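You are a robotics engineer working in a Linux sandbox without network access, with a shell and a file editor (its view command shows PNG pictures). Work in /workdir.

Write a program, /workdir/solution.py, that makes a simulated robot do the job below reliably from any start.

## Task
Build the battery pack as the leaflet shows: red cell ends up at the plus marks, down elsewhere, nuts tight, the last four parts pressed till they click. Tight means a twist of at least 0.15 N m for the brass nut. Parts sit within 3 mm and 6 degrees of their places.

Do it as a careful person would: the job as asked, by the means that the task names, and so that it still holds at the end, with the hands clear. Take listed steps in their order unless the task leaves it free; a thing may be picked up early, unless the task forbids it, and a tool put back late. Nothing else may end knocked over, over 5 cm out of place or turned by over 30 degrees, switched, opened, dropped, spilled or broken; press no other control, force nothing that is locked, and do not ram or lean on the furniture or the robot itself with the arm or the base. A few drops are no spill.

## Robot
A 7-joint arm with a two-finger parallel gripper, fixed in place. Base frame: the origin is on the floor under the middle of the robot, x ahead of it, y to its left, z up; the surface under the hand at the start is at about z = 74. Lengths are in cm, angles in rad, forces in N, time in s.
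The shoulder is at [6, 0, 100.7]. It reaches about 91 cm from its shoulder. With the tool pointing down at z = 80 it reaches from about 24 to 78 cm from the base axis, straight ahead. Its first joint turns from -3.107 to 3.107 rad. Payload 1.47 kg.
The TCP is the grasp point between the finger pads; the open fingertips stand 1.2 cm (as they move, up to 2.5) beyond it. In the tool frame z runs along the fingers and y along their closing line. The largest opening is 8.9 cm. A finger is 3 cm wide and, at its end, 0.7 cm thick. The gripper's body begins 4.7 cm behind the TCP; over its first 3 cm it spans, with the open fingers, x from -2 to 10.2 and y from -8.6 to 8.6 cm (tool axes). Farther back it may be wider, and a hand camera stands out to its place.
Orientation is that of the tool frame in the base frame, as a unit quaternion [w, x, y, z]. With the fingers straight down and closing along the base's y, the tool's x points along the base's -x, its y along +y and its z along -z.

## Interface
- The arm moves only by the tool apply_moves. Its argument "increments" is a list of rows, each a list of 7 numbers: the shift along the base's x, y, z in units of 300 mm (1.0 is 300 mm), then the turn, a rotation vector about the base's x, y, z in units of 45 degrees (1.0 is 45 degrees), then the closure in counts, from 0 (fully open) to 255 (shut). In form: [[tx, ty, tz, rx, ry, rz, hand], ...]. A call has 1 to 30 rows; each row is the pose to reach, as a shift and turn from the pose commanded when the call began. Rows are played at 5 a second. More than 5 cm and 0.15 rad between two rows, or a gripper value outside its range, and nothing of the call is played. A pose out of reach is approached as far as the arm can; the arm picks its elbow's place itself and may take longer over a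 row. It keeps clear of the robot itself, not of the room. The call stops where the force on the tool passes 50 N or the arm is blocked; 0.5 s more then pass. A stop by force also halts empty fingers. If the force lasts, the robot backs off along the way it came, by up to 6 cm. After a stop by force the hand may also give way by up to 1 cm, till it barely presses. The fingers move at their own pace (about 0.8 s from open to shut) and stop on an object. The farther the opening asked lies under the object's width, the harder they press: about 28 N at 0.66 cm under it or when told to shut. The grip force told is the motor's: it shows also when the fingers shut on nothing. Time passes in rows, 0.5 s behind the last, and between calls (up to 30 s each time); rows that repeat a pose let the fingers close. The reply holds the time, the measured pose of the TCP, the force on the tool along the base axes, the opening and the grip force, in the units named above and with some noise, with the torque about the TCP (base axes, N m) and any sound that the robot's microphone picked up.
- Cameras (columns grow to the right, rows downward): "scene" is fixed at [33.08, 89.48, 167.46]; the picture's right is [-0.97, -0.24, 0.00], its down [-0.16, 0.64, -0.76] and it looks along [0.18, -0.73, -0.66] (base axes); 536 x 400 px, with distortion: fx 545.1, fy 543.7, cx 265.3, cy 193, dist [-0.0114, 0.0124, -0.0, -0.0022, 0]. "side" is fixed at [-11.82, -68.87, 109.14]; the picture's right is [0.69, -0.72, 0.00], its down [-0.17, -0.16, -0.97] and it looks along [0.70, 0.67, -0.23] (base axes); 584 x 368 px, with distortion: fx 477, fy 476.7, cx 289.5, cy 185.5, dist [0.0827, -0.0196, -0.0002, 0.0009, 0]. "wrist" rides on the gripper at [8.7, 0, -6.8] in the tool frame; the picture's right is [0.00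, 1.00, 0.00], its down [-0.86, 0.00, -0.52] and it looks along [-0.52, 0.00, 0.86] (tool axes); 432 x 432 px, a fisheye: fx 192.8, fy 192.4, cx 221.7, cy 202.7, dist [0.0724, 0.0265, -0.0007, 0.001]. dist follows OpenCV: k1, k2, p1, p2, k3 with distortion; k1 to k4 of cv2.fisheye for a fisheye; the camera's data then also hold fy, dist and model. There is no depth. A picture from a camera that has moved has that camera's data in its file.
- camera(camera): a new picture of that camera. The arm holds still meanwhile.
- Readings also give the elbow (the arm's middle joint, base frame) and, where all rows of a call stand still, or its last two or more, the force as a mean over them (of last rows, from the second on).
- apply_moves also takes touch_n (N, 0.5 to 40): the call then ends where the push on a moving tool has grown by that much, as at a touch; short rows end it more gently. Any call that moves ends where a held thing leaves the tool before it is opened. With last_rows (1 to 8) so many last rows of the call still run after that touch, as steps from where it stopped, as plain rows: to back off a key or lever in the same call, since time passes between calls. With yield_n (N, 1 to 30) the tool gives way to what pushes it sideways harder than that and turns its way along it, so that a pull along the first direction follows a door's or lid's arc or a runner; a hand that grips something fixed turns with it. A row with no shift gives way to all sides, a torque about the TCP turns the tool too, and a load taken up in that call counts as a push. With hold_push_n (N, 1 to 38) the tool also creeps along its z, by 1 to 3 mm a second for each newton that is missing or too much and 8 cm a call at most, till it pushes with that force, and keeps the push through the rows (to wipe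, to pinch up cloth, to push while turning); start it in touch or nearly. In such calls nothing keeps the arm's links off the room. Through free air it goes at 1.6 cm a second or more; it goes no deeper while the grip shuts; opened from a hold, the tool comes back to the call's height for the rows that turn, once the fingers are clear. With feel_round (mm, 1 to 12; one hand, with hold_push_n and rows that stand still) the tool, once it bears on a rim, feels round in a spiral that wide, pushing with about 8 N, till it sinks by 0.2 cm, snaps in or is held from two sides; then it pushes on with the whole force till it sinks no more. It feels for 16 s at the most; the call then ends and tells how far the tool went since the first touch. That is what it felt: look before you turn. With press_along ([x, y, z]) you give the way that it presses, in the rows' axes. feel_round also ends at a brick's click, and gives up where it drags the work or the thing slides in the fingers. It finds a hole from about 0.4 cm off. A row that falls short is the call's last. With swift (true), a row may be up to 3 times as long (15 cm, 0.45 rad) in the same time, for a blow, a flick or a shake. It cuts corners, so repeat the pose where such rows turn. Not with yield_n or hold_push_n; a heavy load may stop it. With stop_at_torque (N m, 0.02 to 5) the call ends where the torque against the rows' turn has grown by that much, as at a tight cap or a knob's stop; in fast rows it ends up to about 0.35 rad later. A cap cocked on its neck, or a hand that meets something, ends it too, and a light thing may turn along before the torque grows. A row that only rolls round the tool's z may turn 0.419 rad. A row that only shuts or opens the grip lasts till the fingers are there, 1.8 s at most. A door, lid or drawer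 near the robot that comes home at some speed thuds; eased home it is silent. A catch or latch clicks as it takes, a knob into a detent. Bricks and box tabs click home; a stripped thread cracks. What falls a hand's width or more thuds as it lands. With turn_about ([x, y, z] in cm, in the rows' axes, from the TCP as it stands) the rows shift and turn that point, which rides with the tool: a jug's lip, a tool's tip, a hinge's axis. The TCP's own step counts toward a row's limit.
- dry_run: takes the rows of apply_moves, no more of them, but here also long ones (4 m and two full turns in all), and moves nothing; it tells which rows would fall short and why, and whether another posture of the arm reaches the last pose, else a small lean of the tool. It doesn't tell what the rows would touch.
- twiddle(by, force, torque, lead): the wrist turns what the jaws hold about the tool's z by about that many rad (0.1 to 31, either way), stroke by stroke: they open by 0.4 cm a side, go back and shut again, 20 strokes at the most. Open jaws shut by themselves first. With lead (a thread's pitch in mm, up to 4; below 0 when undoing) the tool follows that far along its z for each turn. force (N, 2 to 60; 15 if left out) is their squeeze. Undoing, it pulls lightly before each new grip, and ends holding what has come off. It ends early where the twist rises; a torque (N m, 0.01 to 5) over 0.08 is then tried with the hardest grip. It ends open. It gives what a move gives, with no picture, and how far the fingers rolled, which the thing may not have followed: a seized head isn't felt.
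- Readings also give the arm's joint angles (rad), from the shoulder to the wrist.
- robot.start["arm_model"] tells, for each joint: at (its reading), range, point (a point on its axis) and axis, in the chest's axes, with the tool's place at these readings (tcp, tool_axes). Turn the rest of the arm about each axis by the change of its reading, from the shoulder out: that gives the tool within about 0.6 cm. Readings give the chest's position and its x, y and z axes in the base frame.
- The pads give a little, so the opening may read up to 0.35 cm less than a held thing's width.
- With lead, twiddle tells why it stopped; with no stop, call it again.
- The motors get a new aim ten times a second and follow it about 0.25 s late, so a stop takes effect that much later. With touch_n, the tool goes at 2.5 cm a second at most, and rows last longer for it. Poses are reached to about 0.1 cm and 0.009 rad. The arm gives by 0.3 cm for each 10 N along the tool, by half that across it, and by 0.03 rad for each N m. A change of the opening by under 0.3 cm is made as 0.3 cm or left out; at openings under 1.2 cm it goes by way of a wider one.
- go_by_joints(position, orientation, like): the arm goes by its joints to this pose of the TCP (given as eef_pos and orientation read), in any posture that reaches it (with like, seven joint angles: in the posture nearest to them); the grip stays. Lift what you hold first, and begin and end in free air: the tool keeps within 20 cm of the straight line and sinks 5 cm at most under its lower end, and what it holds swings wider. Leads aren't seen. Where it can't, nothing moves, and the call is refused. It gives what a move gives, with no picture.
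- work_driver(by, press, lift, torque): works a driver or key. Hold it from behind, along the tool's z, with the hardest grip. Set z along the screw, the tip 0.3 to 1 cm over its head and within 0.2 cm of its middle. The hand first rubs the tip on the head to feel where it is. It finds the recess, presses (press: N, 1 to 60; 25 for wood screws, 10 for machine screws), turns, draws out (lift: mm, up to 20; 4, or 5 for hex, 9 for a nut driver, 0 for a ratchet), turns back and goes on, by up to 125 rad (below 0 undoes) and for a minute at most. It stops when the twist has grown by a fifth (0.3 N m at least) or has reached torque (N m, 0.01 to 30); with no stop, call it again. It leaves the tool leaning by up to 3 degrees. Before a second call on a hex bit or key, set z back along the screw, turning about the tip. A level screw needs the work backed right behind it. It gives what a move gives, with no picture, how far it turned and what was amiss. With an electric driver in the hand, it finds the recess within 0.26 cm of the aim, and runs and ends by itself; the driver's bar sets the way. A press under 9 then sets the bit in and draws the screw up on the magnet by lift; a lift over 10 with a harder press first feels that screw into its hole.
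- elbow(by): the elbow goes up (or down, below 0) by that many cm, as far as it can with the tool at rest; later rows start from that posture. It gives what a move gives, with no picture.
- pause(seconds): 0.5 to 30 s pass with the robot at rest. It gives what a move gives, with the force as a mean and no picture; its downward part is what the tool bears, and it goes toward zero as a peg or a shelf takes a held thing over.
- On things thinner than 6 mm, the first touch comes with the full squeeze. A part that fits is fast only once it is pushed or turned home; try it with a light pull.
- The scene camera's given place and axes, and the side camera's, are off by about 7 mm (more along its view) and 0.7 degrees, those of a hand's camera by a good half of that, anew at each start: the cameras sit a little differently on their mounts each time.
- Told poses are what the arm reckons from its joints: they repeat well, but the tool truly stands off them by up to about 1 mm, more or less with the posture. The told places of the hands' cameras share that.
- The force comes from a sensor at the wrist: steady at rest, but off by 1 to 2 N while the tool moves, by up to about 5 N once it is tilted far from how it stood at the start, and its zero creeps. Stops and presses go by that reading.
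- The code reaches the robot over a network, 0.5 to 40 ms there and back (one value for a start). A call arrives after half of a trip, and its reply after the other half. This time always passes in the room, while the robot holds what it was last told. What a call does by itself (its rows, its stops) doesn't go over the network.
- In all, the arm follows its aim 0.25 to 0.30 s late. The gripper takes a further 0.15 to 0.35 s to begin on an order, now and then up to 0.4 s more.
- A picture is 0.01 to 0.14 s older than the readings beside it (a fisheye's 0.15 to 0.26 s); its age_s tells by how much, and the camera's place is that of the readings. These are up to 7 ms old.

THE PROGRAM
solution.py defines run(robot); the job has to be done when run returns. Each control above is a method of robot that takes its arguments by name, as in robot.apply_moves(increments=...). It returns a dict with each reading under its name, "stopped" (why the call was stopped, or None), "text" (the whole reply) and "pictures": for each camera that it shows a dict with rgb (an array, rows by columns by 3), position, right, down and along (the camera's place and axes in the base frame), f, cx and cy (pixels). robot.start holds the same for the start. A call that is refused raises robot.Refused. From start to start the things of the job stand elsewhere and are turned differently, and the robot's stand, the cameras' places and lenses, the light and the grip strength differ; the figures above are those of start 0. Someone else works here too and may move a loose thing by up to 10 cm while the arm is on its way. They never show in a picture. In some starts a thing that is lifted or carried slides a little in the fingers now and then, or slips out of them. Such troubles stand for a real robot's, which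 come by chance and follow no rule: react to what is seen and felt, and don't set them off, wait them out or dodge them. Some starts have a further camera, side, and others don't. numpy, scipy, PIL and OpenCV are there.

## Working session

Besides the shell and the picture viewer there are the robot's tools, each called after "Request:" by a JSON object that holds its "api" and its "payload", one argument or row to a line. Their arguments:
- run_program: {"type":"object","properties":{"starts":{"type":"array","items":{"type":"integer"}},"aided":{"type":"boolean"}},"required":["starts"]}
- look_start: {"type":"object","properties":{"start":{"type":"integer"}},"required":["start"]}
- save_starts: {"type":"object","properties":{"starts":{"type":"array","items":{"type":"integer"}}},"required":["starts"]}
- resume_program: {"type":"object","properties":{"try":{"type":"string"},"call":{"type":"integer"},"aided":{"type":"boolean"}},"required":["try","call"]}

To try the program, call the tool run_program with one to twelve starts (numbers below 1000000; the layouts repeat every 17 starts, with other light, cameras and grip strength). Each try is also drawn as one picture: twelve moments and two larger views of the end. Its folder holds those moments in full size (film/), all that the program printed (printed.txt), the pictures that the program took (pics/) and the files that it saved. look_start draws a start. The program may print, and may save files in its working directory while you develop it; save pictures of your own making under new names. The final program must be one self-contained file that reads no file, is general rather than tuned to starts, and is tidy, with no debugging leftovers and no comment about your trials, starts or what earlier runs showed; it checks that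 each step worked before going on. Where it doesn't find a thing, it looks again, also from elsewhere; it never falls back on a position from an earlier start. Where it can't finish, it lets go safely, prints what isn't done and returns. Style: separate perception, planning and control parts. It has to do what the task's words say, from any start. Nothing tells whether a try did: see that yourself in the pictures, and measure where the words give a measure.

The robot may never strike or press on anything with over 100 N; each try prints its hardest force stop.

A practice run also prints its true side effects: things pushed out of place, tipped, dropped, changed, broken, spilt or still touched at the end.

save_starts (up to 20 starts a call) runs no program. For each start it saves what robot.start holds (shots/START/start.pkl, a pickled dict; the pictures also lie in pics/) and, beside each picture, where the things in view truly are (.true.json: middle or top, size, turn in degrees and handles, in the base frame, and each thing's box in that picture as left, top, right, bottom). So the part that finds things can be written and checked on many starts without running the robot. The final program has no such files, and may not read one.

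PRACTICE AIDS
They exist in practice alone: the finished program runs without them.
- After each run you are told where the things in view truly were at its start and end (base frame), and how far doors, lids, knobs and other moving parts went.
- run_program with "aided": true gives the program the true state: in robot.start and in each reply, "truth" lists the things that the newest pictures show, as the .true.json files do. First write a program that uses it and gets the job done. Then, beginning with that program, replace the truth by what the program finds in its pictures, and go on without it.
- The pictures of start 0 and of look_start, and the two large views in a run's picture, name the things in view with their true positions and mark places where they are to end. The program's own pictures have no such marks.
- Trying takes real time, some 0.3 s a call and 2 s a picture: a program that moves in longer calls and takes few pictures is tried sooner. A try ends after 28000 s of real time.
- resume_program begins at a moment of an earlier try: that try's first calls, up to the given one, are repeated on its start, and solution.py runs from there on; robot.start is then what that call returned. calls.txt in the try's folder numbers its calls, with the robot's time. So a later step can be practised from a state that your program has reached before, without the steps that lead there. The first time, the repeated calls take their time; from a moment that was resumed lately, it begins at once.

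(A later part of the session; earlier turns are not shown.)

```bash
cd /workdir && cat src/30_find.py src/35_scene.py
```

```text
# ======================================================================================================
# Perception: finding things on the bench
# ======================================================================================================

NOMINAL_BENCH = 74.0


def balance_colours(view):
    """Set the camera's gains so that the bench, which fills most of the picture's middle, has its usual tint."""
    rows, columns = view.image.shape[:2]
    middle = view.image[rows // 5:rows * 3 // 5, columns // 4:columns * 3 // 4].reshape(-1, 3) + 1
    warmth = middle[:, 0] / middle[:, 2]
    bench = middle[np.abs(warmth / np.percentile(warmth, 60) - 1) < 0.1]
    view.mount.gain = BENCH_TINT / np.median(bench / bench[:, 1:2], axis=0)


class Raster:
    """A level grid of points over a rectangle in the xy plane of a frame."""

    def __init__(self, frame, x, y, step):
        self.frame, self.corner, self.step = frame, vec(x[0], y[0]), step
        columns, rows = np.meshgrid(np.arange(*x, step), np.arange(*y, step))
        self.points = apply(frame, np.stack([columns, rows, 0 * rows], -1))

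    def place(self, cell, yaw=0.0, height=0.0):
        """The pose at a (column, row) of the grid."""
        return self.frame @ pose((*(self.corner + self.step * vec(*cell)), height), rot(Z * yaw))

    def cells(self, points):
        """The (column, row) under each point."""
        return (apply(inv(self.frame), points)[..., :2] - self.corner) / self.step

    def heap(self, points, spread=0.0):
        """The map of the points' heights over the grid, each spread out that far."""
        heights = np.zeros(self.points.shape[:2], np.float32)
        column, row = np.clip(self.cells(points) + 0.5, 0, vec(*heights.shape[::-1]) - 1).astype(int).T
        np.maximum.at(heights, (row, column), points[:, 2] - self.frame[2, 3])
        return cv2.dilate(heights, disc(spread / self.step))

    def depth(self, mask):
        """How far each point of the grid lies inside the mask."""
        return self.step * cv2.distanceTransform(np.pad(np.uint8(mask), 1), cv2.DIST_L2, 5)[1:-1, 1:-1]

    def picture(self, view, height):
        """The view's colours at the grid's points, lifted by `height`, and where they are in the frame."""
        pixels = view.project(self.points + Z * height)
        return view.colours(pixels), view.in_frame(pixels)


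def spot_holder(view, near=(0, 0), within=95):
    """The pose of the best dark rectangle in a wooden frame, or None if the view shows no such thing."""
    balance_colours(view)
    raster = Raster(pose((*near, NOMINAL_BENCH)), (-within, within), (-within, within), 0.4)
    rgb, valid = raster.picture(view, 2.7)
    red, yellow, light = tints(rgb)
    wood = valid & (red > 0.12) & (red < 0.6) & (yellow > 0.2)
    if not wood.any():
        return None
    dark = valid & (red + yellow < 0.35) & (light < np.median(light[wood]) - 0.25)
    across, down = np.meshgrid(*[np.arange(-28, 29) * raster.step] * 2)
    best, found = 0.5, None
    for yaw in np.arange(0, np.pi, np.pi / 60):
        x = np.abs(across * np.cos(yaw) + down * np.sin(yaw))
        y = np.abs(down * np.cos(yaw) - across * np.sin(yaw))
        beyond = np.maximum(x - 8.3, y - 2.95)
        inner, ring = beyond < 0, (beyond > 0.3) & (beyond < 1.8)
        score = cv2.filter2D(np.float32(dark), -1, inner / inner.sum()) * \
            cv2.filter2D(np.float32(wood), -1, ring / ring.sum())
        _, peak, _, cell = cv2.minMaxLoc(score)
        if peak > best:
            best, found = peak, raster.place(cell, yaw)
    if found is not None and found[:2, 1] @ found[:2, 3] < 0:
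        found = found @ turn(Z, np.pi)
    return found


def confirm_holder(view):
    """The holder's rough pose, if its whole outline shows in a view of the hand camera; else None."""
    guess = spot_holder(view, view.eye[:2], 40)
    if guess is None:
        return None
    fit = fit_shape([view], HOLDER, guess, [1, 1, 1, 0.02, 0.02, 0.1], (10, 8, 7, 6, 5, 4, 3, 2))
    return guess if fit.score > 0.5 else None


def disc(radius):
    span = np.arange(-int(radius), int(radius) + 1)
    return np.uint8(np.hypot(*np.meshgrid(span, span)) <= radius)


def colour_votes(views, raster, colour, heights, known=()):
    """For each point of the raster, lifted by each of the heights, the share of the views that show the colour there.

    What the `known` (shape, pose) pairs cover does not count.
    """
    points = raster.points + np.multiply.outer(heights, Z)[..., None, None, :]
    shown, seen = 0, 0
    for view in views:
        pixels, free = view.project(points), 1 - cv2.dilate(view.covered(known), disc(1))
        weight = look_up(view.clear * (0.4 + 0.6 * free), pixels) * (30 / norm(raster.points - view.eye, axis=-1)) ** 2
        shown, seen = shown + weight * look_up(free * (view.gaps[colour] == 0), pixels), seen + weight
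    return np.float32(shown / (seen + 0.3))


def peaks(votes, spacing, least, count):
    """Up to `count` cells with the highest votes, `spacing` cells apart."""
    found = []
    for _ in range(count):
        _, peak, _, cell = cv2.minMaxLoc(votes)
        if peak < least:
            break
        found.append(cell)
        cv2.circle(votes, cell, int(spacing), 0, cv2.FILLED)
    return found


def nearest_views(views, point, count=6):
    showing = [view for view in views if look_up(view.clear, view.project(point))]
    return sorted(showing, key=lambda view: norm(view.eye - point))[:count]


def stands_tall(kind, rotation):
    """Whether this is a standing cell, whose foot a rack may hide."""
    return kind.name == "cell" and abs(rotation[2, 2]) > 0.9


def patch_misfit(view, clouds, colours):
    """How badly each cloud of points fits the view's patches of these colours: it should fill one, but not jut out."""
    pixels = view.project(clouds)
    gaps = np.min([look_up(view.gaps[colour], pixels) for colour in colours], axis=0)
    gaps = np.minimum(gaps * norm(view.eye - clouds[0, 0]) / view.focal[0], 1.0)
    centred = pixels - pixels.mean(1, keepdims=True)
    areas = np.sqrt(np.abs(np.linalg.det(centred.swapaxes(1, 2) @ centred)))
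    return np.where(look_up(view.clear, pixels), gaps, 0.03).mean(1) + 0.08 * (1 - areas / areas.max())


def lay_in_patches(views, kind, rest, wobble, spot):
    """A pose, resting near a spot, in which the part lies within patches of its colours in most views, or None."""
    random = np.random.default_rng(0)
    middle = middle_of(kind.body)
    points = random.permutation(kind.body - middle) @ rest.T
    foot = points[:, 2].min()
    shown = points[points[:, 2] > foot + (1.9 if stands_tall(kind, rest) else -1)][:50]
    spread = vec(*[0.25 * kind.shape.radius] * 2, 0.6, wobble, wobble, 0.4)
    guesses = np.r_[spot - Z * foot, 0, 0, 0] + np.outer(np.arange(12) * np.pi / 6, np.eye(6)[5])
    for scale in np.geomspace(1, 0.05, 16):
        steps = scale * spread * random.normal(size=(144, 6))
        steps[::2] += (1 - scale) * np.subtract(*random.choice(guesses, (2, 72)))
        guesses = np.vstack([guesses, guesses.repeat(12, 0) + steps])
        poses = pose(guesses[:, :3], rot(guesses[:, 3:] * (1, 1, 0)) @ about(Z, guesses[:, 5]))
        misfits = np.sort([patch_misfit(view, apply(poses, shown), kind.colours) for view in views], axis=0)
        misfits = np.average(misfits, 0, np.minimum(np.arange(len(views), 0, -1) ** 2, 7))
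        height = apply(poses, points)[..., 2].min(1) - spot[2]
        lean, astray = norm(guesses[:, 3:5], axis=1), norm(guesses[:, :2] - spot[:2], axis=1) / kind.shape.radius
        oddness = np.maximum(-0.2 * height, 0.02 * height) + 0.01 * lean + 0.05 * (lean ** 4 + astray ** 4)
        order = np.argsort(misfits + oddness)
        guesses = guesses[order[:12]]
    return poses[order[0]] @ pose(rotation=rest) @ pose(-middle) if misfits[order[0]] < 0.35 else None


@dataclass(eq=False)
class Part:
    kind: Kind
    pose: np.ndarray
    score: float = 1.0
    evidence: int = 0       # how many points of its outline could be seen
    suspect: bool = False   # whether it may be some other thing
    seated: bool = False
    failures: int = 0

    @property
    def middle(self):
        return apply(self.pose, self.kind.shape.middle)

    @property
    def points(self):
        return apply(self.pose, self.kind.shape.points)

    @property
    def overturned(self):
        return self.kind.name != "cell" and self.pose[2, 2] < -0.6

    def distance(self, other):
        """The gap to another part; below 0 where they would overlap."""
        return min(a.kind.shape.distance(apply(inv(a.pose), np.vstack([b.points, b.points.mean(0)]))).min()
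                   for a, b in ((self, other), (other, self)))


def colour_share(views, kind, T, others):
    """The share of the part's visible surface that has the right colour, as a mean over its colours."""
    shares = []
    for colour, points in kind.paint.items():
        points = apply(T, points)
        right = np.concatenate([look_up(view.gaps[colour], view.project(points))[
            view.sees(points, [*others, (kind.shape, T)])] < 2.5 for view in views])
        shares.append((right.sum() + 1) / (len(right) + 2))
    return np.mean(shares)


def fit_part(views, kind, guess, bench, others=()):
    """The part whose outline fits the views best near the guessed pose, rated by outline and colour.

    If it fits nearly as well level on the bench, it is taken to be so.
    """
    middle = apply(guess, kind.shape.middle)
    views = nearest_views(views, middle) or views[-1:]
    if stands_tall(kind, guess):
        others = [*others, (RACK_HOLE, pose((*middle[:2], bench)))]
    wobble = max(kind.wobble, np.arccos(np.abs(guess[2, :3]).max().clip(0, 1)))
    fit = fit_shape(views, kind.shape, guess, [0.8] * 3 + [wobble] * 2 + [0.3], others=others)
    up = max(np.vstack([fit.pose[:3, :3].T, -fit.pose[:3, :3].T]), key=lambda axis: axis[2])
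    middle = apply(fit.pose, kind.shape.middle)
    level = pose(middle, rot(swing(up, Z))) @ pose(-middle) @ fit.pose
    level = moved(level, Z * (bench - apply(level, kind.shape.points)[:, 2].min()))
    if fit.score > 0.1 and norm(apply(level - fit.pose, kind.shape.points), axis=1).max() < 2.2 - 1.5 * fit.score:
        flat = fit_shape(views, kind.shape, level, [0.8, 0.8, 0.003, 0, 0, 0.3], (6, 4, 3, 3, 2), others)
        fit = flat if flat.score > fit.score - 0.06 else fit
    sunk = apply(fit.pose, kind.shape.points)[:, 2].min() < bench - 0.6
    on_its_head = kind.name in ("case", "fuse") and fit.pose[2, 2] < -0.7
    trust = min(1, 0.2 + colour_share(views, kind, fit.pose, others)) / (2 if sunk or on_its_head else 1)
    return Part(kind, fit.pose, fit.score * trust, fit.count)


def fit_either_way(views, kind, guess, bench, others):
    """Fit a part, and then settle which way round it is."""
    first = fit_part(views, kind, guess, bench, others)
    middle = middle_of(kind.body)
    ways = [first.pose @ pose(middle, rot(np.pi * flip)) @ pose(-middle) for flip in (0 * X, *kind.flips)]
    again = [fit_part(views, kind, T, bench, others) for T in ways if first.score > 0.08]
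    return max([first, *again], key=lambda part: part.score)


def glance(view, part, others):
    """Where on its support a single view shows a part to be."""
    return fit_shape([view], part.kind.shape, part.pose, [0.5, 0.5, 0, 0, 0, 0.1], others=others)


def grip_depth(kind, held, opening):
    """How far a held part could slide along the fingers before it leaves them."""
    points = apply(held, kind.shape.points)
    return min(3.0, finger_reach(opening) - points[np.abs(points[:, 0]) < 1.6, 2].min(initial=2.0))


def fit_in_hand(view, kind, held):
    """The pose, in the tool's frame, of a part that may have slid and swivelled between the pads."""
    slides = np.arange(0, max(grip_depth(kind, held, view.opening), 0.1), 0.4)
    fits = [fit_shape([view], kind.shape, view.tool @ moved(held, Z * slide), [0.1, 0.02, 0.4, 0.01, 0.07, 0.01],
                      (10, 8, 6, 4, 3, 3, 2), axes=view.tool[:3, :3]) for slide in slides]
    fit = max(fits, key=lambda fit: fit.score - 0.03 * apart(fit.pose, view.tool @ held)[0])
    now = inv(view.tool) @ fit.pose
    return now if fit.score > 0.35 and norm(apply(now - held, kind.body), axis=1).max() > 0.15 else held


def search(views, kind, raster, allowed, others):
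    """Yield the parts of a kind that the views may show resting on the allowed cells of the raster."""
    size = min(kind.shape.radius, 1.3 if kind.name == "cell" else 6) / raster.step
    for rest in kind.rests + [PROPPED] * kind.flat:
        tall = np.ptp(kind.shape.points @ rest[2])
        votes = colour_votes(views, raster, kind.colours[0], 0.5 + tall * vec(0.4, 0.6)).min(0)
        votes = cv2.GaussianBlur(votes, (0, 0), size / 4) - 0.8 * cv2.GaussianBlur(votes, (0, 0), 1.2 * size)
        for cell in peaks(votes * allowed, 1.5 * size, 0.06, 2 * kind.count + 2):
            spot = raster.place(cell)[:3, 3]
            near = nearest_views(views, spot + Z * tall / 2)
            if len(near) > 1 and all(shape is not kind.shape or norm(T[:2, 3] - spot[:2]) > 1 for shape, T in others):
                guess = lay_in_patches(near, kind, rest, kind.wobble, spot)
                if guess is not None:
                    yield fit_either_way(near, kind, guess, spot[2], others)


def search_strays(views, kind, raster, allowed, others):
    """Yield the parts of a kind that may lie anyhow, also on top of things, where the views show unexplained colour."""
    size = min(kind.shape.radius, 4) / raster.step
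    heights = np.arange(0.5, 14, 1.0)
    votes = colour_votes(views, raster, kind.colours[0], heights, others if kind.name == "cell" else [
        (shape, T) for shape, T in others if shape.solids[0].look == kind.colours[0]])
    votes = np.array([cv2.GaussianBlur(layer ** 2, (0, 0), size / 4) for layer in votes])
    for cell in peaks(votes.max(0) * allowed, size, 0.12, 3):
        middle = raster.place(cell, height=heights[votes[:, cell[1], cell[0]].argmax()])[:3, 3]
        near = nearest_views(views, middle)
        for rest in kind.rests * (len(near) > 1):
            guess = lay_in_patches(near, kind, rest, 0.4, middle - Z * np.ptp(kind.body @ rest[2]) / 2)
            if guess is not None:
                yield fit_either_way(near, kind, guess, raster.frame[2, 3], others)


def leaflet_heights(views, raster):
    """The heights of the leaflets over the raster: big white sheets behind the work that lean back."""
    white = sum(colour_votes(views, raster, colour, 0) for colour in ("white", "green")) > 0.5
    white = np.uint8(white & (apply(inv(raster.frame), raster.points)[..., 1] > 5))
    white = cv2.morphologyEx(white, cv2.MORPH_CLOSE, disc(1 / raster.step))
    white = cv2.morphologyEx(filled(white), cv2.MORPH_OPEN, np.ones([int(6 / raster.step) * 2 + 1] * 2))
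    heights = np.zeros(white.shape, np.float32)
    for contour in cv2.findContours(white, cv2.RETR_EXTERNAL, cv2.CHAIN_APPROX_SIMPLE)[0]:
        sheet = cv2.dilate(cv2.drawContours(0 * white, [contour], 0, 1, cv2.FILLED), disc(1.2 / raster.step))
        corners = np.array([raster.place(c)[:3, 3] for c in cv2.approxPolyDP(contour, 1 / raster.step, True)[:, 0]])
        sides = np.roll(corners, -1, 0) - corners
        inward = np.cross(sides, Z) * np.sign(np.cross(sides, corners)[:, 2].sum())
        front = np.argmax((inward * unit(corners * (1, 1, 0))).sum(1))
        behind = (raster.points - corners[front]) @ unit(inward[front])
        heights = np.maximum(heights, sheet * np.clip(1.75 * (behind + 0.8), 0, 27))
    return np.float32(heights)


def relief(views, raster, known):
    """The heights of low things that are not among the known (shape, pose) pairs.

    The pictures of an edge fall on each other only when they are laid into the plane at that edge's height.
    """
    levels = np.arange(0, 2.9, 0.4)
    slopes, weights = np.zeros((len(levels), 2, *raster.points.shape[:2])), 0.5
    for view in views:
        usable = view.clear & (cv2.dilate(view.covered(known), disc(4)) == 0)
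        nearness = (30 / norm(raster.points - view.eye, axis=-1).clip(30)) ** 2
        pixels = [view.project(raster.points + Z * level) for level in levels]
        light = [np.log(view.colours(p)[..., 1].clip(0) + 12) for p in pixels]
        light = [cv2.GaussianBlur(a, (0, 0), 0.6) - cv2.GaussianBlur(a, (0, 0), 2.5) for a in light]
        slope = np.stack(np.gradient(light, axis=(1, 2)), 1)
        slope *= nearness / (norm(slope, axis=1, keepdims=True) + 0.03)
        slopes += slope * look_up(usable, np.array(pixels))[:, None]
        weights += nearness * look_up(view.clear, np.array(pixels))
    agreement = np.array([cv2.GaussianBlur(a ** 2, (0, 0), 1.0) for a in norm(slopes, axis=1) / weights])
    best = agreement.max(0)
    edge = (best > 0.05) & (best > 0.55 * cv2.dilate(best, disc(0.8 / raster.step)))
    wide = np.array([cv2.GaussianBlur(a ** 2, (0, 0), 2.0) for a in agreement])
    return np.float32(edge * levels[wide.argmax(0)])


class Scene:
    """What is known of the bench: the holder, the loose and the seated parts, and what else is in the way."""

    CONVINCING = 0.42

    def __init__(self, holder):
        self.holder, self.bench = holder, holder[2, 3]
        self.raster = Raster(holder, (-58, 58), (-44, 46), 0.2)
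        self.parts = []
        self.hints = []         # finds that were too doubtful to count
        self.bumps = []         # where the fingertips were in each failed grip since the last good one
        self.leaflet, self.clutter, self.bare = np.zeros((3, *self.raster.points.shape[:2]), np.float32)

    def loose(self, kind=None):
        return [part for part in self.parts if not part.seated and kind in (None, part.kind)]

    def things(self, without=None):
        return [(HOLDER, self.holder)] + [(p.kind.shape, p.pose) for p in self.parts if p is not without]

    def goal(self, seat):
        bases = {part.kind.name: part.pose for part in self.parts if part.seated}
        base = self.holder if seat.base == "holder" else bases[seat.base]
        return pose(base[:3, 3], about(Z, heading(base[:3, 0]))) @ seat.pose

    def heights(self, without=None):
        """The map of all that stands on the bench; a part that is left out may have something unseen under it."""
        points = np.vstack([apply(T, shape.fine_points) for shape, T in self.things(without)])
        heights = np.maximum(self.leaflet, self.raster.heap(points))
        raised = without.points[:, 2].min() - self.bench if without and not without.kind.flat else 0
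        return np.maximum(heights, self.raster.heap(without.points, 3).clip(0, raised)) if raised > 0.8 else heights

    def covers(self, part):
        """The loose parts that lie over a part."""
        def lies_over(other):
            offsets = other.points[:, None] - part.points
            rises = offsets[norm(offsets[..., :2], axis=-1) < 0.4][:, 2]
            return len(rises) > 3 and rises.mean() > 0.3
        return [other for other in self.loose() if other is not part and lies_over(other)]

    def survey(self, views, far=42):
        """Take stock of the bench, so `far` round the holder."""
        coarse = Raster(self.raster.frame, (-58, 58), (-44, 46), 0.3)
        cells = coarse.cells(self.raster.points)
        self.leaflet = look_up(leaflet_heights(views, coarse), cells)
        self.hints = []
        self.update(views, self.holder[:3, 3], 100, far)
        self.clutter = look_up(relief(views, coarse, self.things()), cells)
        self.bare = look_up(colour_votes(views, coarse, "wood", 0), cells)

    def update(self, views, centre, near, far):
        """Follow the loose parts `near` the centre, and search as `far` from it for the missing ones."""
        for part in self.loose():
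            if norm(part.points[:, :2] - centre[:2], axis=1).min() < near:
                self.follow(views, part)
        for method in (search, search_strays):
            kinds = [kind for kind in KINDS.values() if self.lacks(kind)]
            for part in self.candidates(method, views, kinds, centre, far):
                if self.has_room(part):
                    (self.parts if self.lacks(part.kind) and part.score > self.CONVINCING else self.hints).append(part)

    def candidates(self, method, views, kinds, centre, far, without=None):
        """The finds of a search, the likeliest first."""
        raster = Raster(pose((*centre[:2], self.bench), self.holder[:3, :3]), (-far, far), (-far, far), 0.4)
        allowed = look_up(self.leaflet, self.raster.cells(raster.points)) < 1.5
        found = [part for kind in kinds for part in method(views, kind, raster, allowed, self.things(without))]
        return sorted((part for part in found if part.score > 0.2), key=lambda part: -part.score)

    def reconsider(self, views, part):
        """Try whether a part that was seen from afar lies in some quite other way, or is another part of its colour."""
        known = fit_part(views, part.kind, part.pose, self.bench, self.things(part))
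        kinds = [kind for kind in KINDS.values() if kind is part.kind or
                 known.score < 0.7 and kind.colours == part.kind.colours]
        fresh = self.candidates(search, views, kinds, part.middle, 2 * part.kind.shape.radius, part)
        best = max([known, *(p for p in fresh if p.distance(part) < 0)], key=lambda p: p.score)
        if best.kind is part.kind:
            part.pose = best.pose
        else:
            self.parts.remove(part)

    def follow(self, views, part):
        """Bring a part's pose up to date, or forget the part if it is not there."""
        if len(nearest_views(views, part.middle)) < 2:
            return
        now = fit_either_way(views, part.kind, part.pose, self.bench, self.things(part))
        if now.score > self.CONVINCING:
            part.pose, part.score = now.pose, now.score
        elif now.evidence > 25:
            self.parts.remove(part)

    def follow_holder(self, views):
        """The holder has a little play in its jig."""
        fit = fit_shape(views, HOLDER_TOP, self.holder, [0.1, 0.1, 0, 0, 0, 0.01], (3, 2, 2), self.things()[1:])
        if fit.score > 0.5:
            self.holder = fit.pose

    def lacks(self, kind):
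        return sum(part.kind is kind and not part.suspect for part in self.parts) < kind.count

    def has_room(self, part):
        return all(part.distance(other) > (-0.05 if other.kind.colours == part.kind.colours else -0.3)
                   for other in self.parts)

    def part_in(self, seat):
        """The part that sits in a seat the right way round, pushed home or not, or None."""
        goal, kind = self.goal(seat), seat.kind
        for part in self.parts:
            shift = part.pose[:3, 3] - goal[:3, 3]
            if part.kind is kind and norm(shift[:2]) < 0.4 and -0.9 < shift[2] < seat.release + 0.4:
                if min(apart(part.pose @ twin, goal)[1] for twin in kind.twins) < 0.25:
                    return part
        return None
```

```bash
cd /workdir && cat src/40_plan.py src/45_grasp.py
```

```text
# ======================================================================================================
# Planning: where the arm can go
# ======================================================================================================


def downward(yaw):
    """The tool's orientation with the fingers straight down and the camera toward the heading `yaw`."""
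    return about(Z, yaw) @ about(X, np.pi)


def way_out(tool):
    """The steepest way up that slides the pads along what is between them."""
    return unit(Z - tool[2, 1] * tool[:3, 1])


def subdivide(poses, step, angle):
    """Poses along the straight lines through the given ones, without the first."""
    dense = []
    for a, b in zip(poses, poses[1:]):
        change, count = difference(b, a), max(1, int(np.ceil((apart(b, a) / (step, angle)).max())))
        dense += [moved(a, *np.split(change * i / count, 2)) for i in range(1, count + 1)]
    return dense


class Reach:
    """The arm's reach, and tool poses as stances: bearing, radius, height, side lean, outward lean, spin.

    The spin is that of the last joint, reversed. Ways are straight lines between stances, so they never
    cross the joint's end, where the camera would point at the robot.
    """

    def __init__(self, start):
        self.model = model = {name: np.array(values) for name, values in start["arm_model"].items()}
        self.chest = pose(start["chest position"], np.array(start["chest axes"]).T)
        shoulder, elbow, wrist = model["point"][[1, 3, 5]]
        self.shoulder = apply(self.chest, shoulder)
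        self.length = norm(elbow - shoulder) + norm(wrist - elbow)
        offset = model["tool_axes"] @ (wrist - model["tcp"])
        self.wrist_back, self.wrist_aside = -offset[2], norm(offset[:2])

    def pose_at(self, joints):
        """The tool's pose at these joint angles."""
        T, model = self.chest, self.model
        for point, axis, angle in zip(model["point"], model["axis"], joints - model["at"]):
            T = T @ pose(point, rot(axis * angle)) @ pose(-point)
        return T @ pose(model["tcp"], model["tool_axes"].T)

    def bearing(self, points):
        return heading(points - self.shoulder)

    def radius(self, points):
        return norm((points - self.shoulder)[..., :2], axis=-1)

    def stance(self, T):
        position = T[..., :3, 3]
        local = about(Z, -self.bearing(position)) @ T[..., :3, :3]
        lean = swing(-Z, local[..., 2])
        spin = heading((rot(-lean) @ local)[..., 0])
        return np.stack([self.bearing(position), self.radius(position), position[..., 2],
                         lean[..., 0], -lean[..., 1], spin], -1)

    def tool(self, bearing, radius, height, side=0.0, lean=0.0, spin=0.0):
        foot = pose(self.shoulder * (1, 1, 0), about(Z, bearing))
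        return foot @ pose((radius, 0, height), rot((side, -lean, 0)) @ downward(spin))

    def flange(self, T):
        """The point of the tool's axis that lies level with the wrist."""
        return T[..., :3, 3] - self.wrist_back * T[..., :3, 2]

    def wrist_points(self, T):
        """Points under the wrist, which stands off the tool's axis on the robot's side."""
        flange, axis = self.flange(T), T[..., :3, 2]
        inward = unit((self.shoulder - flange) * (1, 1, 0))
        wrist = flange + self.wrist_aside * unit(np.cross(np.cross(axis, inward), axis))
        ring = np.vstack([about(Z, np.arange(8) * np.pi / 4) @ vec(r, 0, z) for r, z in ((2.2, -5.5), (5, -3.5))])
        return np.concatenate([point[..., None, :] + ring for point in (flange, wrist)], -2)

    def spare(self, T):
        """By how much the arm could stretch farther."""
        out = self.flange(T) - self.shoulder
        along, across = (out * T[..., :3, 2]).sum(-1), norm(np.cross(out, T[..., :3, 2]), axis=-1)
        return self.length - np.hypot(along, across - self.wrist_aside)

    def effort(self, T):
        """How awkward poses are for the arm; infinite for those that it should not try.

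        When folded tight it swings its elbow out, for which the first joint has room only straight ahead.
        """
        bearing, radius, _, side, lean, spin = np.moveaxis(self.stance(T), -1, 0)
        tilt, wound, spare = np.hypot(side, lean), np.abs(spin) + np.abs(side), self.spare(T)
        stretched, folded = np.maximum(3 - spare, 0), np.maximum(spare - 34, 0) * np.clip(np.abs(bearing) / 0.5, 1, 2.6)
        cost = 1.5 * tilt ** 2 + side ** 2 + 0.015 * wound ** 3 + 0.25 * (stretched + folded)
        possible = (tilt < 1.06) & (wound < 2.6) & (stretched < 2.3) & (folded < 9) & (radius > 20)
        return np.where(possible, cost, np.inf)

    def plain_posture(self, T):
        """Joint angles with the elbow up and the tool straight down, at the bearing and near the spin of a pose."""
        bearing, *_, spin = self.stance(T)
        return vec(bearing, 0.07, 0, 1.75, 0, 1.32, -np.clip(spin, -2, 2))

    @staticmethod
    def bent_back(joints):
        """Whether the tool leans out beyond the line of the forearm; a straight way back might flip the wrist over."""
        return joints[5] < 0.15 or abs(joints[4]) > 1.4

    def unbending(self, joints):
        """The poses through which the joints go a stretch toward the plain posture."""
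        change = self.plain_posture(self.pose_at(joints)) - joints
        return [self.pose_at(joints + change * angle / np.abs(change).max()) for angle in np.arange(1, 7) * 0.12]

    def way(self, start, last_joint, goal):
        """Poses from the start, where the last joint has the given angle, to the goal."""
        a, b = self.stance(start), self.stance(goal)
        a[5] = wrap(a[5] + last_joint) - last_joint
        count = int(np.ceil(max(abs(b[0] - a[0]) / 0.25, norm(b[3:] - a[3:]) / 0.5, 1)))
        return [self.tool(*stance) for stance in np.linspace(a, b, count + 1)]


class Terrain:
    """The heights of all that the hand has to keep clear of."""

    def __init__(self, scene, reach, without=None):
        self.raster, self.reach, self.bench = scene.raster, reach, scene.bench
        heights = scene.heights(without)
        self.close, self.near, self.wide = (cv2.dilate(heights, disc(r / self.raster.step)) for r in (0.3, 0.8, 1.5))
        self.clutter = cv2.dilate(scene.clutter, disc(2))
        self.bumps = [self.raster.heap(tips + 0.2 * Z, 0.4) for tips in scene.bumps]
        self.ceiling = max([self.bench + 10] + [part.points[:, 2].max() for part in scene.parts]) + 1.5

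    def clearances(self, points, *maps):
        cells = self.raster.cells(points)
        return [points[..., 2] - self.bench - look_up(heights, cells) for heights in maps]

    def finger_cost(self, tools, fingers):
        points = apply(tools, fingers)
        close, near = self.clearances(points, self.close, self.near)
        clutter, *bumps = (np.sqrt((gaps < 0).sum(-1))
                           for gaps in self.clearances(points[..., :TIP_POINTS, :], self.clutter, *self.bumps))
        cost = 0.6 * np.clip(0.2 - near.min(-1), 0, 0.7) + 0.15 * clutter + 0.4 * sum(bumps)
        return np.where(close.min(-1) > 0.08, cost, np.inf)

    def body_clearance(self, tools):
        points = np.concatenate([apply(tools, HAND_BODY), self.reach.wrist_points(tools)], -2)
        return self.clearances(points, self.wide)[0].min(-1)

    def lifted(self, tool, load):
        """The pose raised till the hand, and the points that it carries, pass over everything."""
        points = apply(tool, load)
        need = max(self.ceiling - points[:, 2].min(), 1.5 - self.body_clearance(tool),
                   1.5 - self.clearances(points, self.wide)[0].min(), 0)
        return moved(tool, Z * need)


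# ======================================================================================================
# Planning: grips
# ======================================================================================================

TIP_POINTS = 56
EASY_COST = 4.3             # a plan that costs less is not worth bettering


@functools.cache
def grips_for(pinch):
    """Tool poses, in the part's frame, that take it by a pinch, and how poor a hold each one gives."""
    box, closing = pinch.box, np.eye(3)[pinch.axis]
    spans = [[0] if k == pinch.axis else (np.arange(36) + 0.5) / 36 - 0.5 for k in range(3)]
    face = np.stack(np.meshgrid(*spans), -1).reshape(-1, 3) * (box.high - box.low)
    grips, covers, costs = [], [], []
    for rotation in about(closing, np.arange(48) * np.pi / 24) @ np.c_[np.cross(Z, closing), closing, -Z]:
        across, _, along = (face @ rotation).T
        offset, depth = (a.reshape(-1, 1) for a in np.meshgrid(np.linspace(-1, 1, 17) * (across.max() + 0.8),
                                                               np.arange(0.25, 3.6, 0.11)))
        tip = along.min() + depth
        under = (np.abs(across - offset) < 1.5) & (along < tip) & (along > tip - 3)
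        centre = under @ across / under.sum(1).clip(1)
        places = np.hstack([offset, 0 * offset, tip - finger_reach(pinch.width)])
        grips.append(pose((box.low + box.high) / 2, rotation) @ pose(places))
        covers.append(under.mean(1))
        costs.append(0.3 * np.abs(centre - offset[:, 0]) + 0.12 * np.abs(centre) + 0.03 * depth[:, 0])
    grips, covers, costs = map(np.concatenate, (grips, covers, costs))
    useful = covers > 0.2 * covers.max()
    costs = pinch.cost + costs[useful] - 0.7 * np.log(covers[useful] / covers.max())
    return (pose(rotation=rot(pinch.rotvec)) @ grips[useful, None] @ TWO_WAYS).reshape(-1, 4, 4), costs.repeat(2)


@dataclass
class Plan:
    """How to take a part from where it is to a goal."""
    width: float
    pick: np.ndarray        # the tool's pose as it grips
    goal: np.ndarray        # the part's pose as it is let go
    cost: float
    seat: Seat = None       # the seat that the goal lies in, if any


class Planner:
    """Chooses ways, places to look from and grips."""

    def __init__(self, scene, reach):
        self.scene, self.reach = scene, reach

    def raised(self, way, load):
        """The poses along a way, raised till they pass over everything."""
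        terrain = Terrain(self.scene, self.reach)
        return [terrain.lifted(T, load) for T in [way[0], *subdivide(way, 3.9, 0.125)]]

    def outlooks(self, point, spins):
        """Poses from which the hand camera sees a point from all round."""
        height = max(Terrain(self.scene, self.reach).ceiling + 2.6, point[2] + 7)
        for lean in np.arange(0, 0.9, 0.08):
            radius = max(33, self.reach.radius(point) - (height - point[2]) * np.tan(lean))
            tools = [self.reach.tool(self.reach.bearing(point), radius, height, 0, lean, spin) for spin in spins]
            if self.reach.spare(tools[0]) > 2:
                return tools
        return []

    def to_seat(self, part, seat):
        """A plan that takes the part straight to its seat, or None. The case sags unless it hangs straight."""
        goals = moved(self.scene.goal(seat), Z * seat.release) @ part.kind.twins
        plan = self.cheapest(part, goals, np.zeros(len(goals)), 0.3 if part.kind.name == "case" else 1.06)
        return plan and replace(plan, seat=seat)

    def to_bench(self, part, upright=UPRIGHT):
        """Yield plans that set the part on a free spot: level, lying in various directions, or corner first.

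        The fuse cannot stand on its blades, nor a cell on its red end.
        """
        kind, spots, level = part.kind, self.free_spots(part), OVERTURNED if part.overturned else UPRIGHT
        choices = [[level]] if kind.name != "fuse" and upright[2, 2] > 0 else []
        choices += [[rest, rest.T] for rest in kind.rests if abs(rest[2, 2]) < 0.5]
        choices += [rot(0.18 * vec(X + Y, X - Y)) @ level] * kind.flat
        for rests in choices if spots else ():
            goals, costs = self.bench_goals(part, spots, rests, upright)
            for _ in range(1 if rests[0][2, 2] > 0.5 else 4):
                plan = self.cheapest(part, goals, costs, 1.0)
                if plan is None:
                    break
                yield plan
                same_spot = norm(goals[:, :3, 3] - plan.goal[:3, 3], axis=1) < 5
                axis = 2 if abs(plan.goal[2, 2]) < 0.5 else 0
                costs += (goals[:, :3, axis] @ plan.goal[:3, axis] > 0.6) * np.where(same_spot, 20, 1.5)

    def tip_up(self, part):
        """A plan that turns a fallen part so far that it topples on toward upright when it is let go; or None."""
        tilts = [tilt for tilt in part.kind.tipping if tilt < angle_between(part.pose[:3, 2], Z) - 0.5]
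        spots = tilts and self.free_spots(part)
        if not spots:
            return None
        return self.cheapest(part, *self.bench_goals(part, spots, rot(max(tilts) * vec(X, -X, Y, -Y)), UPRIGHT), 1.06)

    def bench_goals(self, part, spots, rests, upright):
        """The part's poses on the spots, and their costs; if it lies, a slanted hand should get at its top."""
        terrain, home = Terrain(self.scene, self.reach, part), self.scene.holder[:3, :3]
        goals, costs = [], []
        for (spot, cost), spun, rest in itertools.product(spots, about(Z, np.arange(16) * np.pi / 8), rests):
            rotation = spun @ home @ rest
            points, top = part.kind.shape.points @ (rotation @ upright).T, rotation[:, 2]
            if abs(top[2]) < 0.1:
                tools = pose(spot + Z * np.ptp(points[:, 2]) + 0.7 * part.kind.shape.radius * top,
                             downward(heading(top)) @ rot(-0.7 * Y)) @ TWO_WAYS
                cost += min(self.reach.effort(tools) + 5 * (terrain.body_clearance(moved(tools, 2 * Z)) < 0.5))
            goals.append(pose(spot - (*middle_of(points)[:2], points[:, 2].min()), rotation @ upright))
            costs.append(cost + 0.15 * norm(rotvec_of(rotation @ home.T)))
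        return np.array(goals), np.array(costs)

    def next_step(self, part, seat, depth=2):
        """A plan that takes the part to its seat, or the first of up to `depth` that make that easier; or None."""
        direct, now, options = self.to_seat(part, seat) or self.tip_up(part), part.pose, []
        worthwhile = np.inf if direct is None else direct.cost - 1 if direct.seat else 0
        for step in self.to_bench(part, seat.pose[:3, :3]) if depth and worthwhile > EASY_COST else ():
            part.pose = step.goal
            sequel = self.next_step(part, seat, 0 if direct or options and options[0][1].seat else depth - 1)
            part.pose = now
            if sequel and sequel.cost < worthwhile:
                options.append((replace(step, cost=step.cost + sequel.cost), sequel))
                if sequel.cost < EASY_COST:
                    break
        return min((step for step, _ in options), key=lambda step: step.cost, default=direct)

    def free_spots(self, part):
        """A few points with room for the part around them, well within the bench's edge, and how unhandy each is."""
        scene, raster = self.scene, self.scene.raster
        bench = (filled(scene.bare > 0.3) > 0) | (raster.heap(part.points + Z, 1.0) > 0)
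        clutter = cv2.blur(np.float32(scene.clutter > 0), (15, 15)) > 0.25
        room = raster.depth(bench & ~clutter & (scene.heights(part) == 0)) - part.kind.shape.radius
        costs = (0.125 * np.maximum(4 - room, 0) + 0.03 * np.maximum(22 - raster.depth(bench), 0) +
                 0.02 * np.abs(self.reach.radius(raster.points) - 50) +
                 0.005 * norm(raster.points - part.middle, axis=-1))
        return [(raster.place(cell)[:3, 3], costs[cell[::-1]])
                for cell in peaks(np.float32((4 - costs) * (room > 0)), 10 / raster.step, 0.1, 3)]

    def cheapest(self, part, goals, goal_costs, most_tilt):
        """The best plan that takes the part to one of the goals, where the tool leans by `most_tilt` at most."""
        terrain = Terrain(self.scene, self.reach, part)
        starts = part.pose @ part.kind.twins
        stations = [(starts, np.zeros(len(starts)), 1.06), (goals, goal_costs, most_tilt)]
        best, height = None, terrain.ceiling + 3 + min(5, 1.3 * part.kind.shape.radius)

        def bound():
            return best.cost if best else np.inf

        for pinch in part.kind.pinches:
            fingers = finger_points(pinch.width)
            hand = np.vstack([fingers, fingers - 0.25 * Z, HAND_BODY])
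            for grip, cost, tables in self.promising(pinch, stations, terrain, height, bound):
                if part.kind.shape.distance(apply(grip, hand)).min() < 0.1:
                    continue
                choices = []
                for (poses, _, _), table in zip(stations, tables):
                    tools = poses[np.isfinite(table)] @ grip
                    table[np.isfinite(table)] += np.where(terrain.body_clearance(tools) > 0.7,
                                                          terrain.finger_cost(tools, fingers), np.inf)
                    choices.append(poses[table.argmin()])
                    cost += table.min()
                if cost < bound():
                    best = Plan(pinch.width, choices[0] @ grip, choices[1] @ inv(choices[0]) @ part.pose, cost)
        return best

    def promising(self, pinch, stations, terrain, height, bound):
        """Yield the grips that may cost less than `bound()`, with their cost and the arm's effort at each pose.

        The arm must also reach each pose when it is raised to the carrying `height`.
        """
        grips, costs = grips_for(pinch)
        least = costs.copy()
        for poses, extra, most_tilt in stations:
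            tilt = np.arccos(np.clip(-(grips[:, :3, 2] @ poses[:, 2, :3].T).min(1), -1, 1))
            least += np.where(tilt < most_tilt, 1.5 * tilt ** 2 + extra.min(), np.inf)
        for batch in np.array_split(np.argsort(least), len(least) // 200):
            batch = batch[least[batch] < bound()]
            if not len(batch):
                return
            tables, rough = [], costs[batch]
            for poses, extra, _ in stations:
                tools = (poses @ grips[batch, None]).reshape(-1, 4, 4)
                aloft = pose(tools[:, :3, 3] * (1, 1, 0) + Z * height, tools[:, :3, :3])
                effort = np.where(self.reach.spare(aloft) > 0.5, self.reach.effort(tools), np.inf)
                tables.append(effort.reshape(len(batch), -1) + extra)
                tips = terrain.finger_cost(tools, finger_points(pinch.width)[:TIP_POINTS])
                rough = rough + (tables[-1] + tips.reshape(len(batch), -1)).min(1)
            for i in np.argsort(rough):
                if rough[i] < bound():
                    yield grips[batch[i]], costs[batch[i]], [table[i] for table in tables]
```

```bash
cd /workdir && cat src/50_arm.py src/60_hand.py
```

```text
# ======================================================================================================
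# Control: the arm
# ======================================================================================================


class Trouble(Exception):
    """A step did not go as planned."""


class Missing(Exception):
    """A part is nowhere to be found."""


def closure_for(opening):
    return int(np.clip(round((9.0 - opening) / 0.0356), 0, 255)) if opening else 255


class Arm:
    """Moves to absolute poses and keeps the newest readings."""

    def __init__(self, robot):
        self.robot = robot
        self.mount = Mount()
        self.closure = 0
        self.clicks = 0
        self.note(robot.start)

    def note(self, reading):
        w, x, y, z = reading["orientation"]
        self.tool = pose(reading["eef_pos"], Rotation.from_quat([x, y, z, w]).as_matrix())
        self.opening = reading["gripper_width"]
        self.force = vec(*reading["contact_force"])
        self.joints = vec(*reading["joint angles"])
        self.clicks += any(sound in str(reading.get("heard")) for sound in ("snap", "click"))
        return reading

    def call(self, control, **arguments):
        try:
            return self.note(getattr(self.robot, control)(**arguments))
        except self.robot.Refused as refusal:
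            raise Trouble(f"{control} was refused: {refusal}") from refusal

    def play(self, changes, **options):
        """One call with rows of shift and turn; returns why it stopped, or None."""
        rows = [[*(c[:3] / 30).tolist(), *(c[3:] / (np.pi / 4)).tolist(), self.closure] for c in changes]
        return self.call("apply_moves", increments=rows, **options)["stopped"]

    def follow(self, waypoints, step=3.0, leeway=1, **options):
        """Go through the waypoints in straight lines, `step` cm a row; returns whether a touch ended that.

        On the way, the arm may fall short by `leeway` times as much as at the end.
        """
        poses = subdivide([self.tool, *waypoints], step, 0.13)
        while poses:
            rows = subdivide([self.tool, *poses[:25]], 4.5, 0.145)
            stopped = self.play([difference(T, self.tool) for T in rows], **options)
            if stopped and "as much as was asked" in stopped:
                return True
            misses = [(apart(T, self.tool) / (0.7, 0.05)).max() for T in poses[:25]]
            reached = len(misses) - 1 if misses[-1] < 1 else np.argmin(misses)
            poses = poses[reached + 1:]
            if stopped or misses[reached] > (leeway if poses else 1):
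                raise Trouble(stopped or "the arm fell short of its aim")
        return False

    def feel_to(self, T, step=0.1):
        """Go slowly toward a pose; returns whether something was touched on the way."""
        return self.follow([T], step, touch_n=4)

    def settle(self, T):
        """Take out the small error that is left after a move."""
        for _ in range(3):
            if (apart(T, self.tool) < (0.055, 0.006)).all():
                return
            self.follow([T])

    def take_posture(self, joints):
        """Bring the joints as near to these angles as the tool's present pose allows."""
        x, y, z, w = Rotation.from_matrix(self.tool[:3, :3]).as_quat().tolist()
        self.call("go_by_joints", position=self.tool[:3, 3].tolist(), orientation=[w, x, y, z], like=joints.tolist())

    def set_opening(self, opening):
        if closure_for(opening) != self.closure:
            self.closure = closure_for(opening)
            self.play([np.zeros(6)])

    def press(self, line, limit=42):
        """Push straight down from a touch till something clicks or the force reaches the limit, and ease off.

        Under load the arm gives sideways too, so each step steers the tool back onto the pose `line`.
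        """
        clicks, rest, start = self.clicks, self.force, self.tool
        drift, total = np.zeros(6), np.zeros(6)
        for count in range(16):
            load = self.force - rest
            if self.clicks > clicks or norm(load) > limit - 1.5:
                break
            error = (difference(line, self.tool) + np.r_[0.02 * load, 0, 0, 0]) * (1, 1, 0, 1, 1, 1)
            step = error + drift - np.r_[Z * min(0.35, 0.05 * (limit - norm(load))), 0, 0, 0]
            drift, total = drift + 0.5 * error * (count > 0), total + step
            if self.play([step]):
                return
        self.play([(difference(self.tool, start) - total) * share for share in (0.25, 0.5, 0.75, 1)])

    def twiddle(self, angle, torque):
        reply = self.call("twiddle", by=float(np.clip(angle, 0.1, 31)), force=15 if torque < 0.08 else 40,
                          torque=torque, lead=10 * THREAD_PITCH)
        self.closure = closure_for(self.opening)
        return reply

    def withdraw(self):
        """Take the hand up and clear of the work."""
        with contextlib.suppress(Trouble):
            self.follow([moved(self.tool, Z * 12)])
            self.set_opening(FULL_OPENING)

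    def look(self):
        self.call("pause", seconds=0.5)
        picture = self.robot.camera(camera="wrist")["pictures"]["wrist"]
        return View(picture, self.mount, self.tool, round(self.opening, 2))


# ======================================================================================================
# Control: looking around
# ======================================================================================================


class Lookout:
    """Takes the hand camera where it is needed, and keeps the scene up to date."""

    def __init__(self, arm, reach):
        self.arm, self.reach = arm, reach
        self.scene = self.planner = None

    def travel(self, goal, load=np.zeros((0, 3))):
        """Go over everything to above a pose; `load` holds the points of what is carried, in the tool's frame.

        As long as nothing is known of the bench, the goal has to lie high over it.
        """
        arm, reach = self.arm, self.reach
        load = np.vstack([finger_points(round(min(arm.opening, FULL_OPENING - GRIP_GAP), 1)), load])
        for _ in range(10):
            direct = not reach.bent_back(arm.joints)
            way = reach.way(arm.tool, arm.joints[6], goal) if direct else [arm.tool, *reach.unbending(arm.joints)]
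            raised = [moved(T, Z * max(0, goal[2, 3] - T[2, 3])) for T in way]
            arm.follow(self.planner.raised(way, load) if self.planner else raised, 4.0, leeway=5)
            if direct:
                return
        raise Trouble("the wrist stays bent back")

    def unwind(self, limit):
        """The first and third joint can wind up against each other, which shortens the reach; undo that."""
        for radius in (50, 40, 62):
            if abs(self.arm.joints[2]) > limit:
                plain = self.reach.plain_posture(self.arm.tool)
                with contextlib.suppress(Trouble):
                    self.travel(self.reach.tool(plain[0], radius, NOMINAL_BENCH + 28, spin=-plain[6]))
                    self.arm.take_posture(plain)

    def look_from(self, tools):
        views = []
        for tool in tools:
            self.unwind(1.0 if views else 0.6)
            self.travel(tool)
            views.append(self.arm.look())
        return views

    def sweep(self, holder, steps=2):
        """Pictures of the whole bench around the holder."""
        bearing, height = self.reach.bearing(holder[:3, 3]), holder[2, 3] + 30
        return self.look_from(self.reach.tool(bearing + aside, radius, height, lean=lean)
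                              for radius, lean, step in ((43, 0.12, 0.375), (56, 0.3, -0.35), (72, 0.35, 0.275))
                              for aside in step * np.arange(-steps, steps + 1))

    def circle(self, holder):
        """Pictures of the holder from all round."""
        tools = []
        for spin, tilt, height in ((0, 0, 24), (2.3, 0.3, 18), (0.8, 0.3, 17), (-0.8, 0, 17), (-2.3, 0.3, 17)):
            rotation = downward(self.reach.bearing(holder[:3, 3]) + spin) @ rot(Y * tilt)
            sight, camera = rotation @ vec(-0.35, 0, 0.93), rotation @ CAMERA_IN_TOOL[:3, 3]
            tools.append(pose(apply(holder, Z * 3) + sight * (height - 3 + camera[2]) / sight[2] - camera, rotation))
        return self.look_from(tools)

    def holder_guesses(self):
        """Yield where the hand camera sees the holder; it looks where the fixed cameras point to, then all round."""
        hints = [spot_holder(View(picture, Mount())) for name, picture in self.arm.robot.start["pictures"].items()
                 if name != "wrist"]
        bearings = [self.reach.bearing(hint[:3, 3]) + vec(-0.4, 0.4, 0) for hint in hints if hint is not None]
        bearings.append(self.reach.bearing(self.arm.tool[:3, 3]) + vec(0, 0.5, 1, -0.5, -1))
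        for bearing in np.concatenate(bearings):
            guess = confirm_holder(*self.look_from([self.reach.tool(bearing, 45, NOMINAL_BENCH + 30, lean=0.15)]))
            if guess is not None:
                yield guess

    def find_holder(self):
        """Find the holder, calibrate the hand camera on it, and take stock of the bench."""
        for guess in self.holder_guesses():
            views = self.sweep(guess)
            close = self.circle(guess)
            for holder in itertools.chain(map(confirm_holder, close), [guess]):
                if holder is not None:
                    holder = calibrate(close + views, holder)
                    if rate_shape(close, HOLDER, holder).score > 0.65:
                        self.scene = Scene(holder)
                        self.planner = Planner(self.scene, self.reach)
                        return self.scene.survey(close + views)
        raise Trouble("the holder was not found")

    def look_for(self, kind):
        """Take stock of the bench anew and farther out, and then look closely at whatever resembles a missing part."""
        scene, known = self.scene, self.scene.loose(kind)
        scene.survey(self.sweep(scene.holder, steps=3), far=55)
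        for part in scene.loose(kind):
            if part not in known:
                self.examine(part)
        spots = [hint.middle for hint in scene.hints if hint.kind is kind][:6] + [scene.holder[:3, 3]]
        for index, spot in enumerate(spots):
            if scene.lacks(kind) and all(norm((spot - earlier)[:2]) > 4 for earlier in spots[:index]):
                self.inspect(spot)

    def examine(self, part):
        """Look closely at a part before it is taken; returns whether it is still there."""
        if part in self.scene.parts:
            self.inspect(part.middle, part)
            part.suspect = part.score < part.kind.sure
        return part in self.scene.parts

    def inspect(self, point, doubted=None, around=6):
        """Look at a point from close by and all round; a `doubted` part is searched for afresh."""
        views = self.look_from(self.planner.outlooks(point, vec(-2, 0, 2) * np.copysign(1, self.arm.joints[6])))
        if norm(point[:2] - self.scene.holder[:2, 3]) < 8:
            self.scene.follow_holder(views)
        if doubted is not None:
            self.scene.reconsider(views, doubted)
        self.scene.update(views, point, around, 15)


# ======================================================================================================
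# Control: handling parts
# ======================================================================================================


class Handler:
    """Carries, inserts, presses and screws."""

    def __init__(self, lookout):
        self.lookout, self.arm, self.scene = lookout, lookout.arm, lookout.scene

    def transfer(self, part, plan):
        """Carry out a plan, and look at what came of it."""
        try:
            held = self.pick(part, plan)
            self.scene.parts.remove(part)
            try:
                self.place(part, held, plan.goal, plan.seat)
            except Trouble:
                if self.holds(plan.width):
                    self.put_back(part, held)
                raise
        finally:
            self.let_go()
        self.lookout.inspect(part.middle)

    def holds(self, width):
        """Whether the fingers are shut on a thing of this width; a thin one sinks deeper into the pads."""
        return self.arm.closure == 255 and -0.3 < width - self.arm.opening < (0.3 if width > 1 else 0.45)

    def pick(self, part, plan):
        """Grip a part. Returns its pose in the tool's frame."""
        arm = self.arm
        arm.set_opening(plan.width + GRIP_GAP)
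        standoff = moved(plan.pick, 2.5 * way_out(plan.pick))
        self.lookout.travel(standoff)
        if not arm.feel_to(standoff, 0.5):
            now = glance(arm.look(), part, self.scene.things(part))
            if now.count > 15 and (now.score < 0.3 or apart(now.pose, part.pose)[0] > 0.5):
                raise Trouble(f"the {part.kind.name} has moved")
            if arm.feel_to(plan.pick, 0.25):
                arm.follow([moved(arm.tool, 0.06 * Z)])
        tips = apply(arm.tool, finger_points(plan.width)[:TIP_POINTS])
        held = inv(arm.tool) @ part.pose
        held[1, 3] = (inv(plan.pick) @ part.pose)[1, 3]
        if apart(arm.tool, plan.pick)[0] < 0.35:
            arm.set_opening(0)
        if not self.holds(plan.width):
            self.scene.bumps.append(tips)
            raise Trouble(f"the fingers did not get hold of the {part.kind.name}")
        self.scene.bumps.clear()
        return held

    def place(self, part, held, goal, seat):
        """Bring the held part to the goal, allowing for how it slides in the fingers."""
        arm, width = self.arm, self.arm.opening
        slide = grip_depth(part.kind, held, width)
        above = moved(goal, Z * (max(1.5, 0.5 + slide) + (seat.mouth - seat.release if seat else 1))) @ inv(held)
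        self.lookout.travel(above, apply(moved(held, Z * slide), part.kind.shape.points))
        arm.feel_to(above, 0.5)
        for count, radius in ((1, 0), (1, 0), (6, 0.17), (10, 0.34)):
            now = fit_in_hand(arm.look(), part.kind, held)
            if not self.holds(width):
                raise Trouble(f"the {part.kind.name} has slipped out of the fingers")
            tools = moved(goal @ inv(now), about(Z, np.arange(count) * 2 * np.pi / count) @ X * radius)
            if any(self.insert(tool, seat) if seat else self.set_down(tool) for tool in tools):
                part.pose = moved(arm.tool @ now, -Z * (seat.drop if seat else 0))
                return self.scene.parts.append(part)
        raise Trouble(f"the {part.kind.name} does not go in")

    def put_back(self, part, held):
        """Set the held part down where it came from or, failing that, right where the hand is."""
        width = self.arm.opening
        try:
            self.place(part, held, part.pose, None)
        except Trouble:
            if self.holds(width):
                self.arm.feel_to(moved(self.arm.tool, Z * (self.scene.bench - self.arm.tool[2, 3])), 0.4)

    def set_down(self, tool):
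        """Lower the tool to a pose, or till the part stands on something."""
        if not self.arm.feel_to(moved(tool, Z * 2.1), 0.5):
            self.arm.settle(moved(tool, Z * 2.1))
            self.arm.feel_to(moved(tool, -Z * 0.15), 0.15)
        return True

    def insert(self, tool, seat):
        """Lower the tool to a pose; if the part lands on the seat's rim, lift it again and return False."""
        arm, height = self.arm, seat.mouth - seat.release
        above = moved(tool, Z * min(height + 0.4, arm.tool[2, 3] - tool[2, 3]))
        if not arm.feel_to(above, 0.4):
            arm.settle(above)
        if arm.feel_to(moved(tool, -Z * 0.1), 0.1 if height < 3 else 0.2) and seat.push:
            arm.press(arm.tool, seat.push)
        short = arm.tool[2, 3] - tool[2, 3]
        if short > 0.27:
            arm.follow([moved(arm.tool, Z * (0.4 + max(height - short, 0) * bool(seat.push)))])
        return short <= 0.27

    def let_go(self):
        if self.arm.closure == 255:
            self.arm.set_opening(self.arm.opening + GRIP_GAP)
        self.arm.follow([moved(self.arm.tool, 2.5 * way_out(self.arm.tool))], 1.0)

    def reach_down(self, point, opening):
        """Bring the fingertips to just over a point of the pack; returns the tool's pose with them at that point."""
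        self.arm.set_opening(opening)
        tool = pose(point + Z * finger_reach(opening), downward(heading(self.scene.holder[:3, 1])))
        self.lookout.travel(tool)
        if self.arm.feel_to(moved(tool, Z * 1.3), 0.5):
            raise Trouble("something is in the way over the pack")
        self.arm.settle(moved(tool, Z * 1.3))
        return tool

    def press(self, point):
        """Press a point with the shut fingers; returns whether something clicked."""
        clicks = self.arm.clicks
        tool = self.reach_down(point, 0)
        if self.arm.feel_to(moved(tool, -Z * 0.8), 0.15):
            self.arm.press(tool)
        self.arm.follow([moved(tool, Z * 2.5)], 1.0)
        return self.arm.clicks > clicks

    def screw(self, nut, angle, torque):
        """Turn a nut down for one spell, by `angle` at most; returns how far it went and whether it met the torque."""
        tool = self.reach_down(nut.middle - Z * 0.35, 3.3)
        if self.arm.feel_to(tool, 0.25) and self.arm.tool[2, 3] > tool[2, 3] + 0.3:
            raise Trouble("the fingers do not get down beside the nut")
        reply = self.arm.twiddle(angle, torque)
        self.let_go()
        return reply["fingers rolled"], "torque asked for" in str(reply["stopped"])
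```

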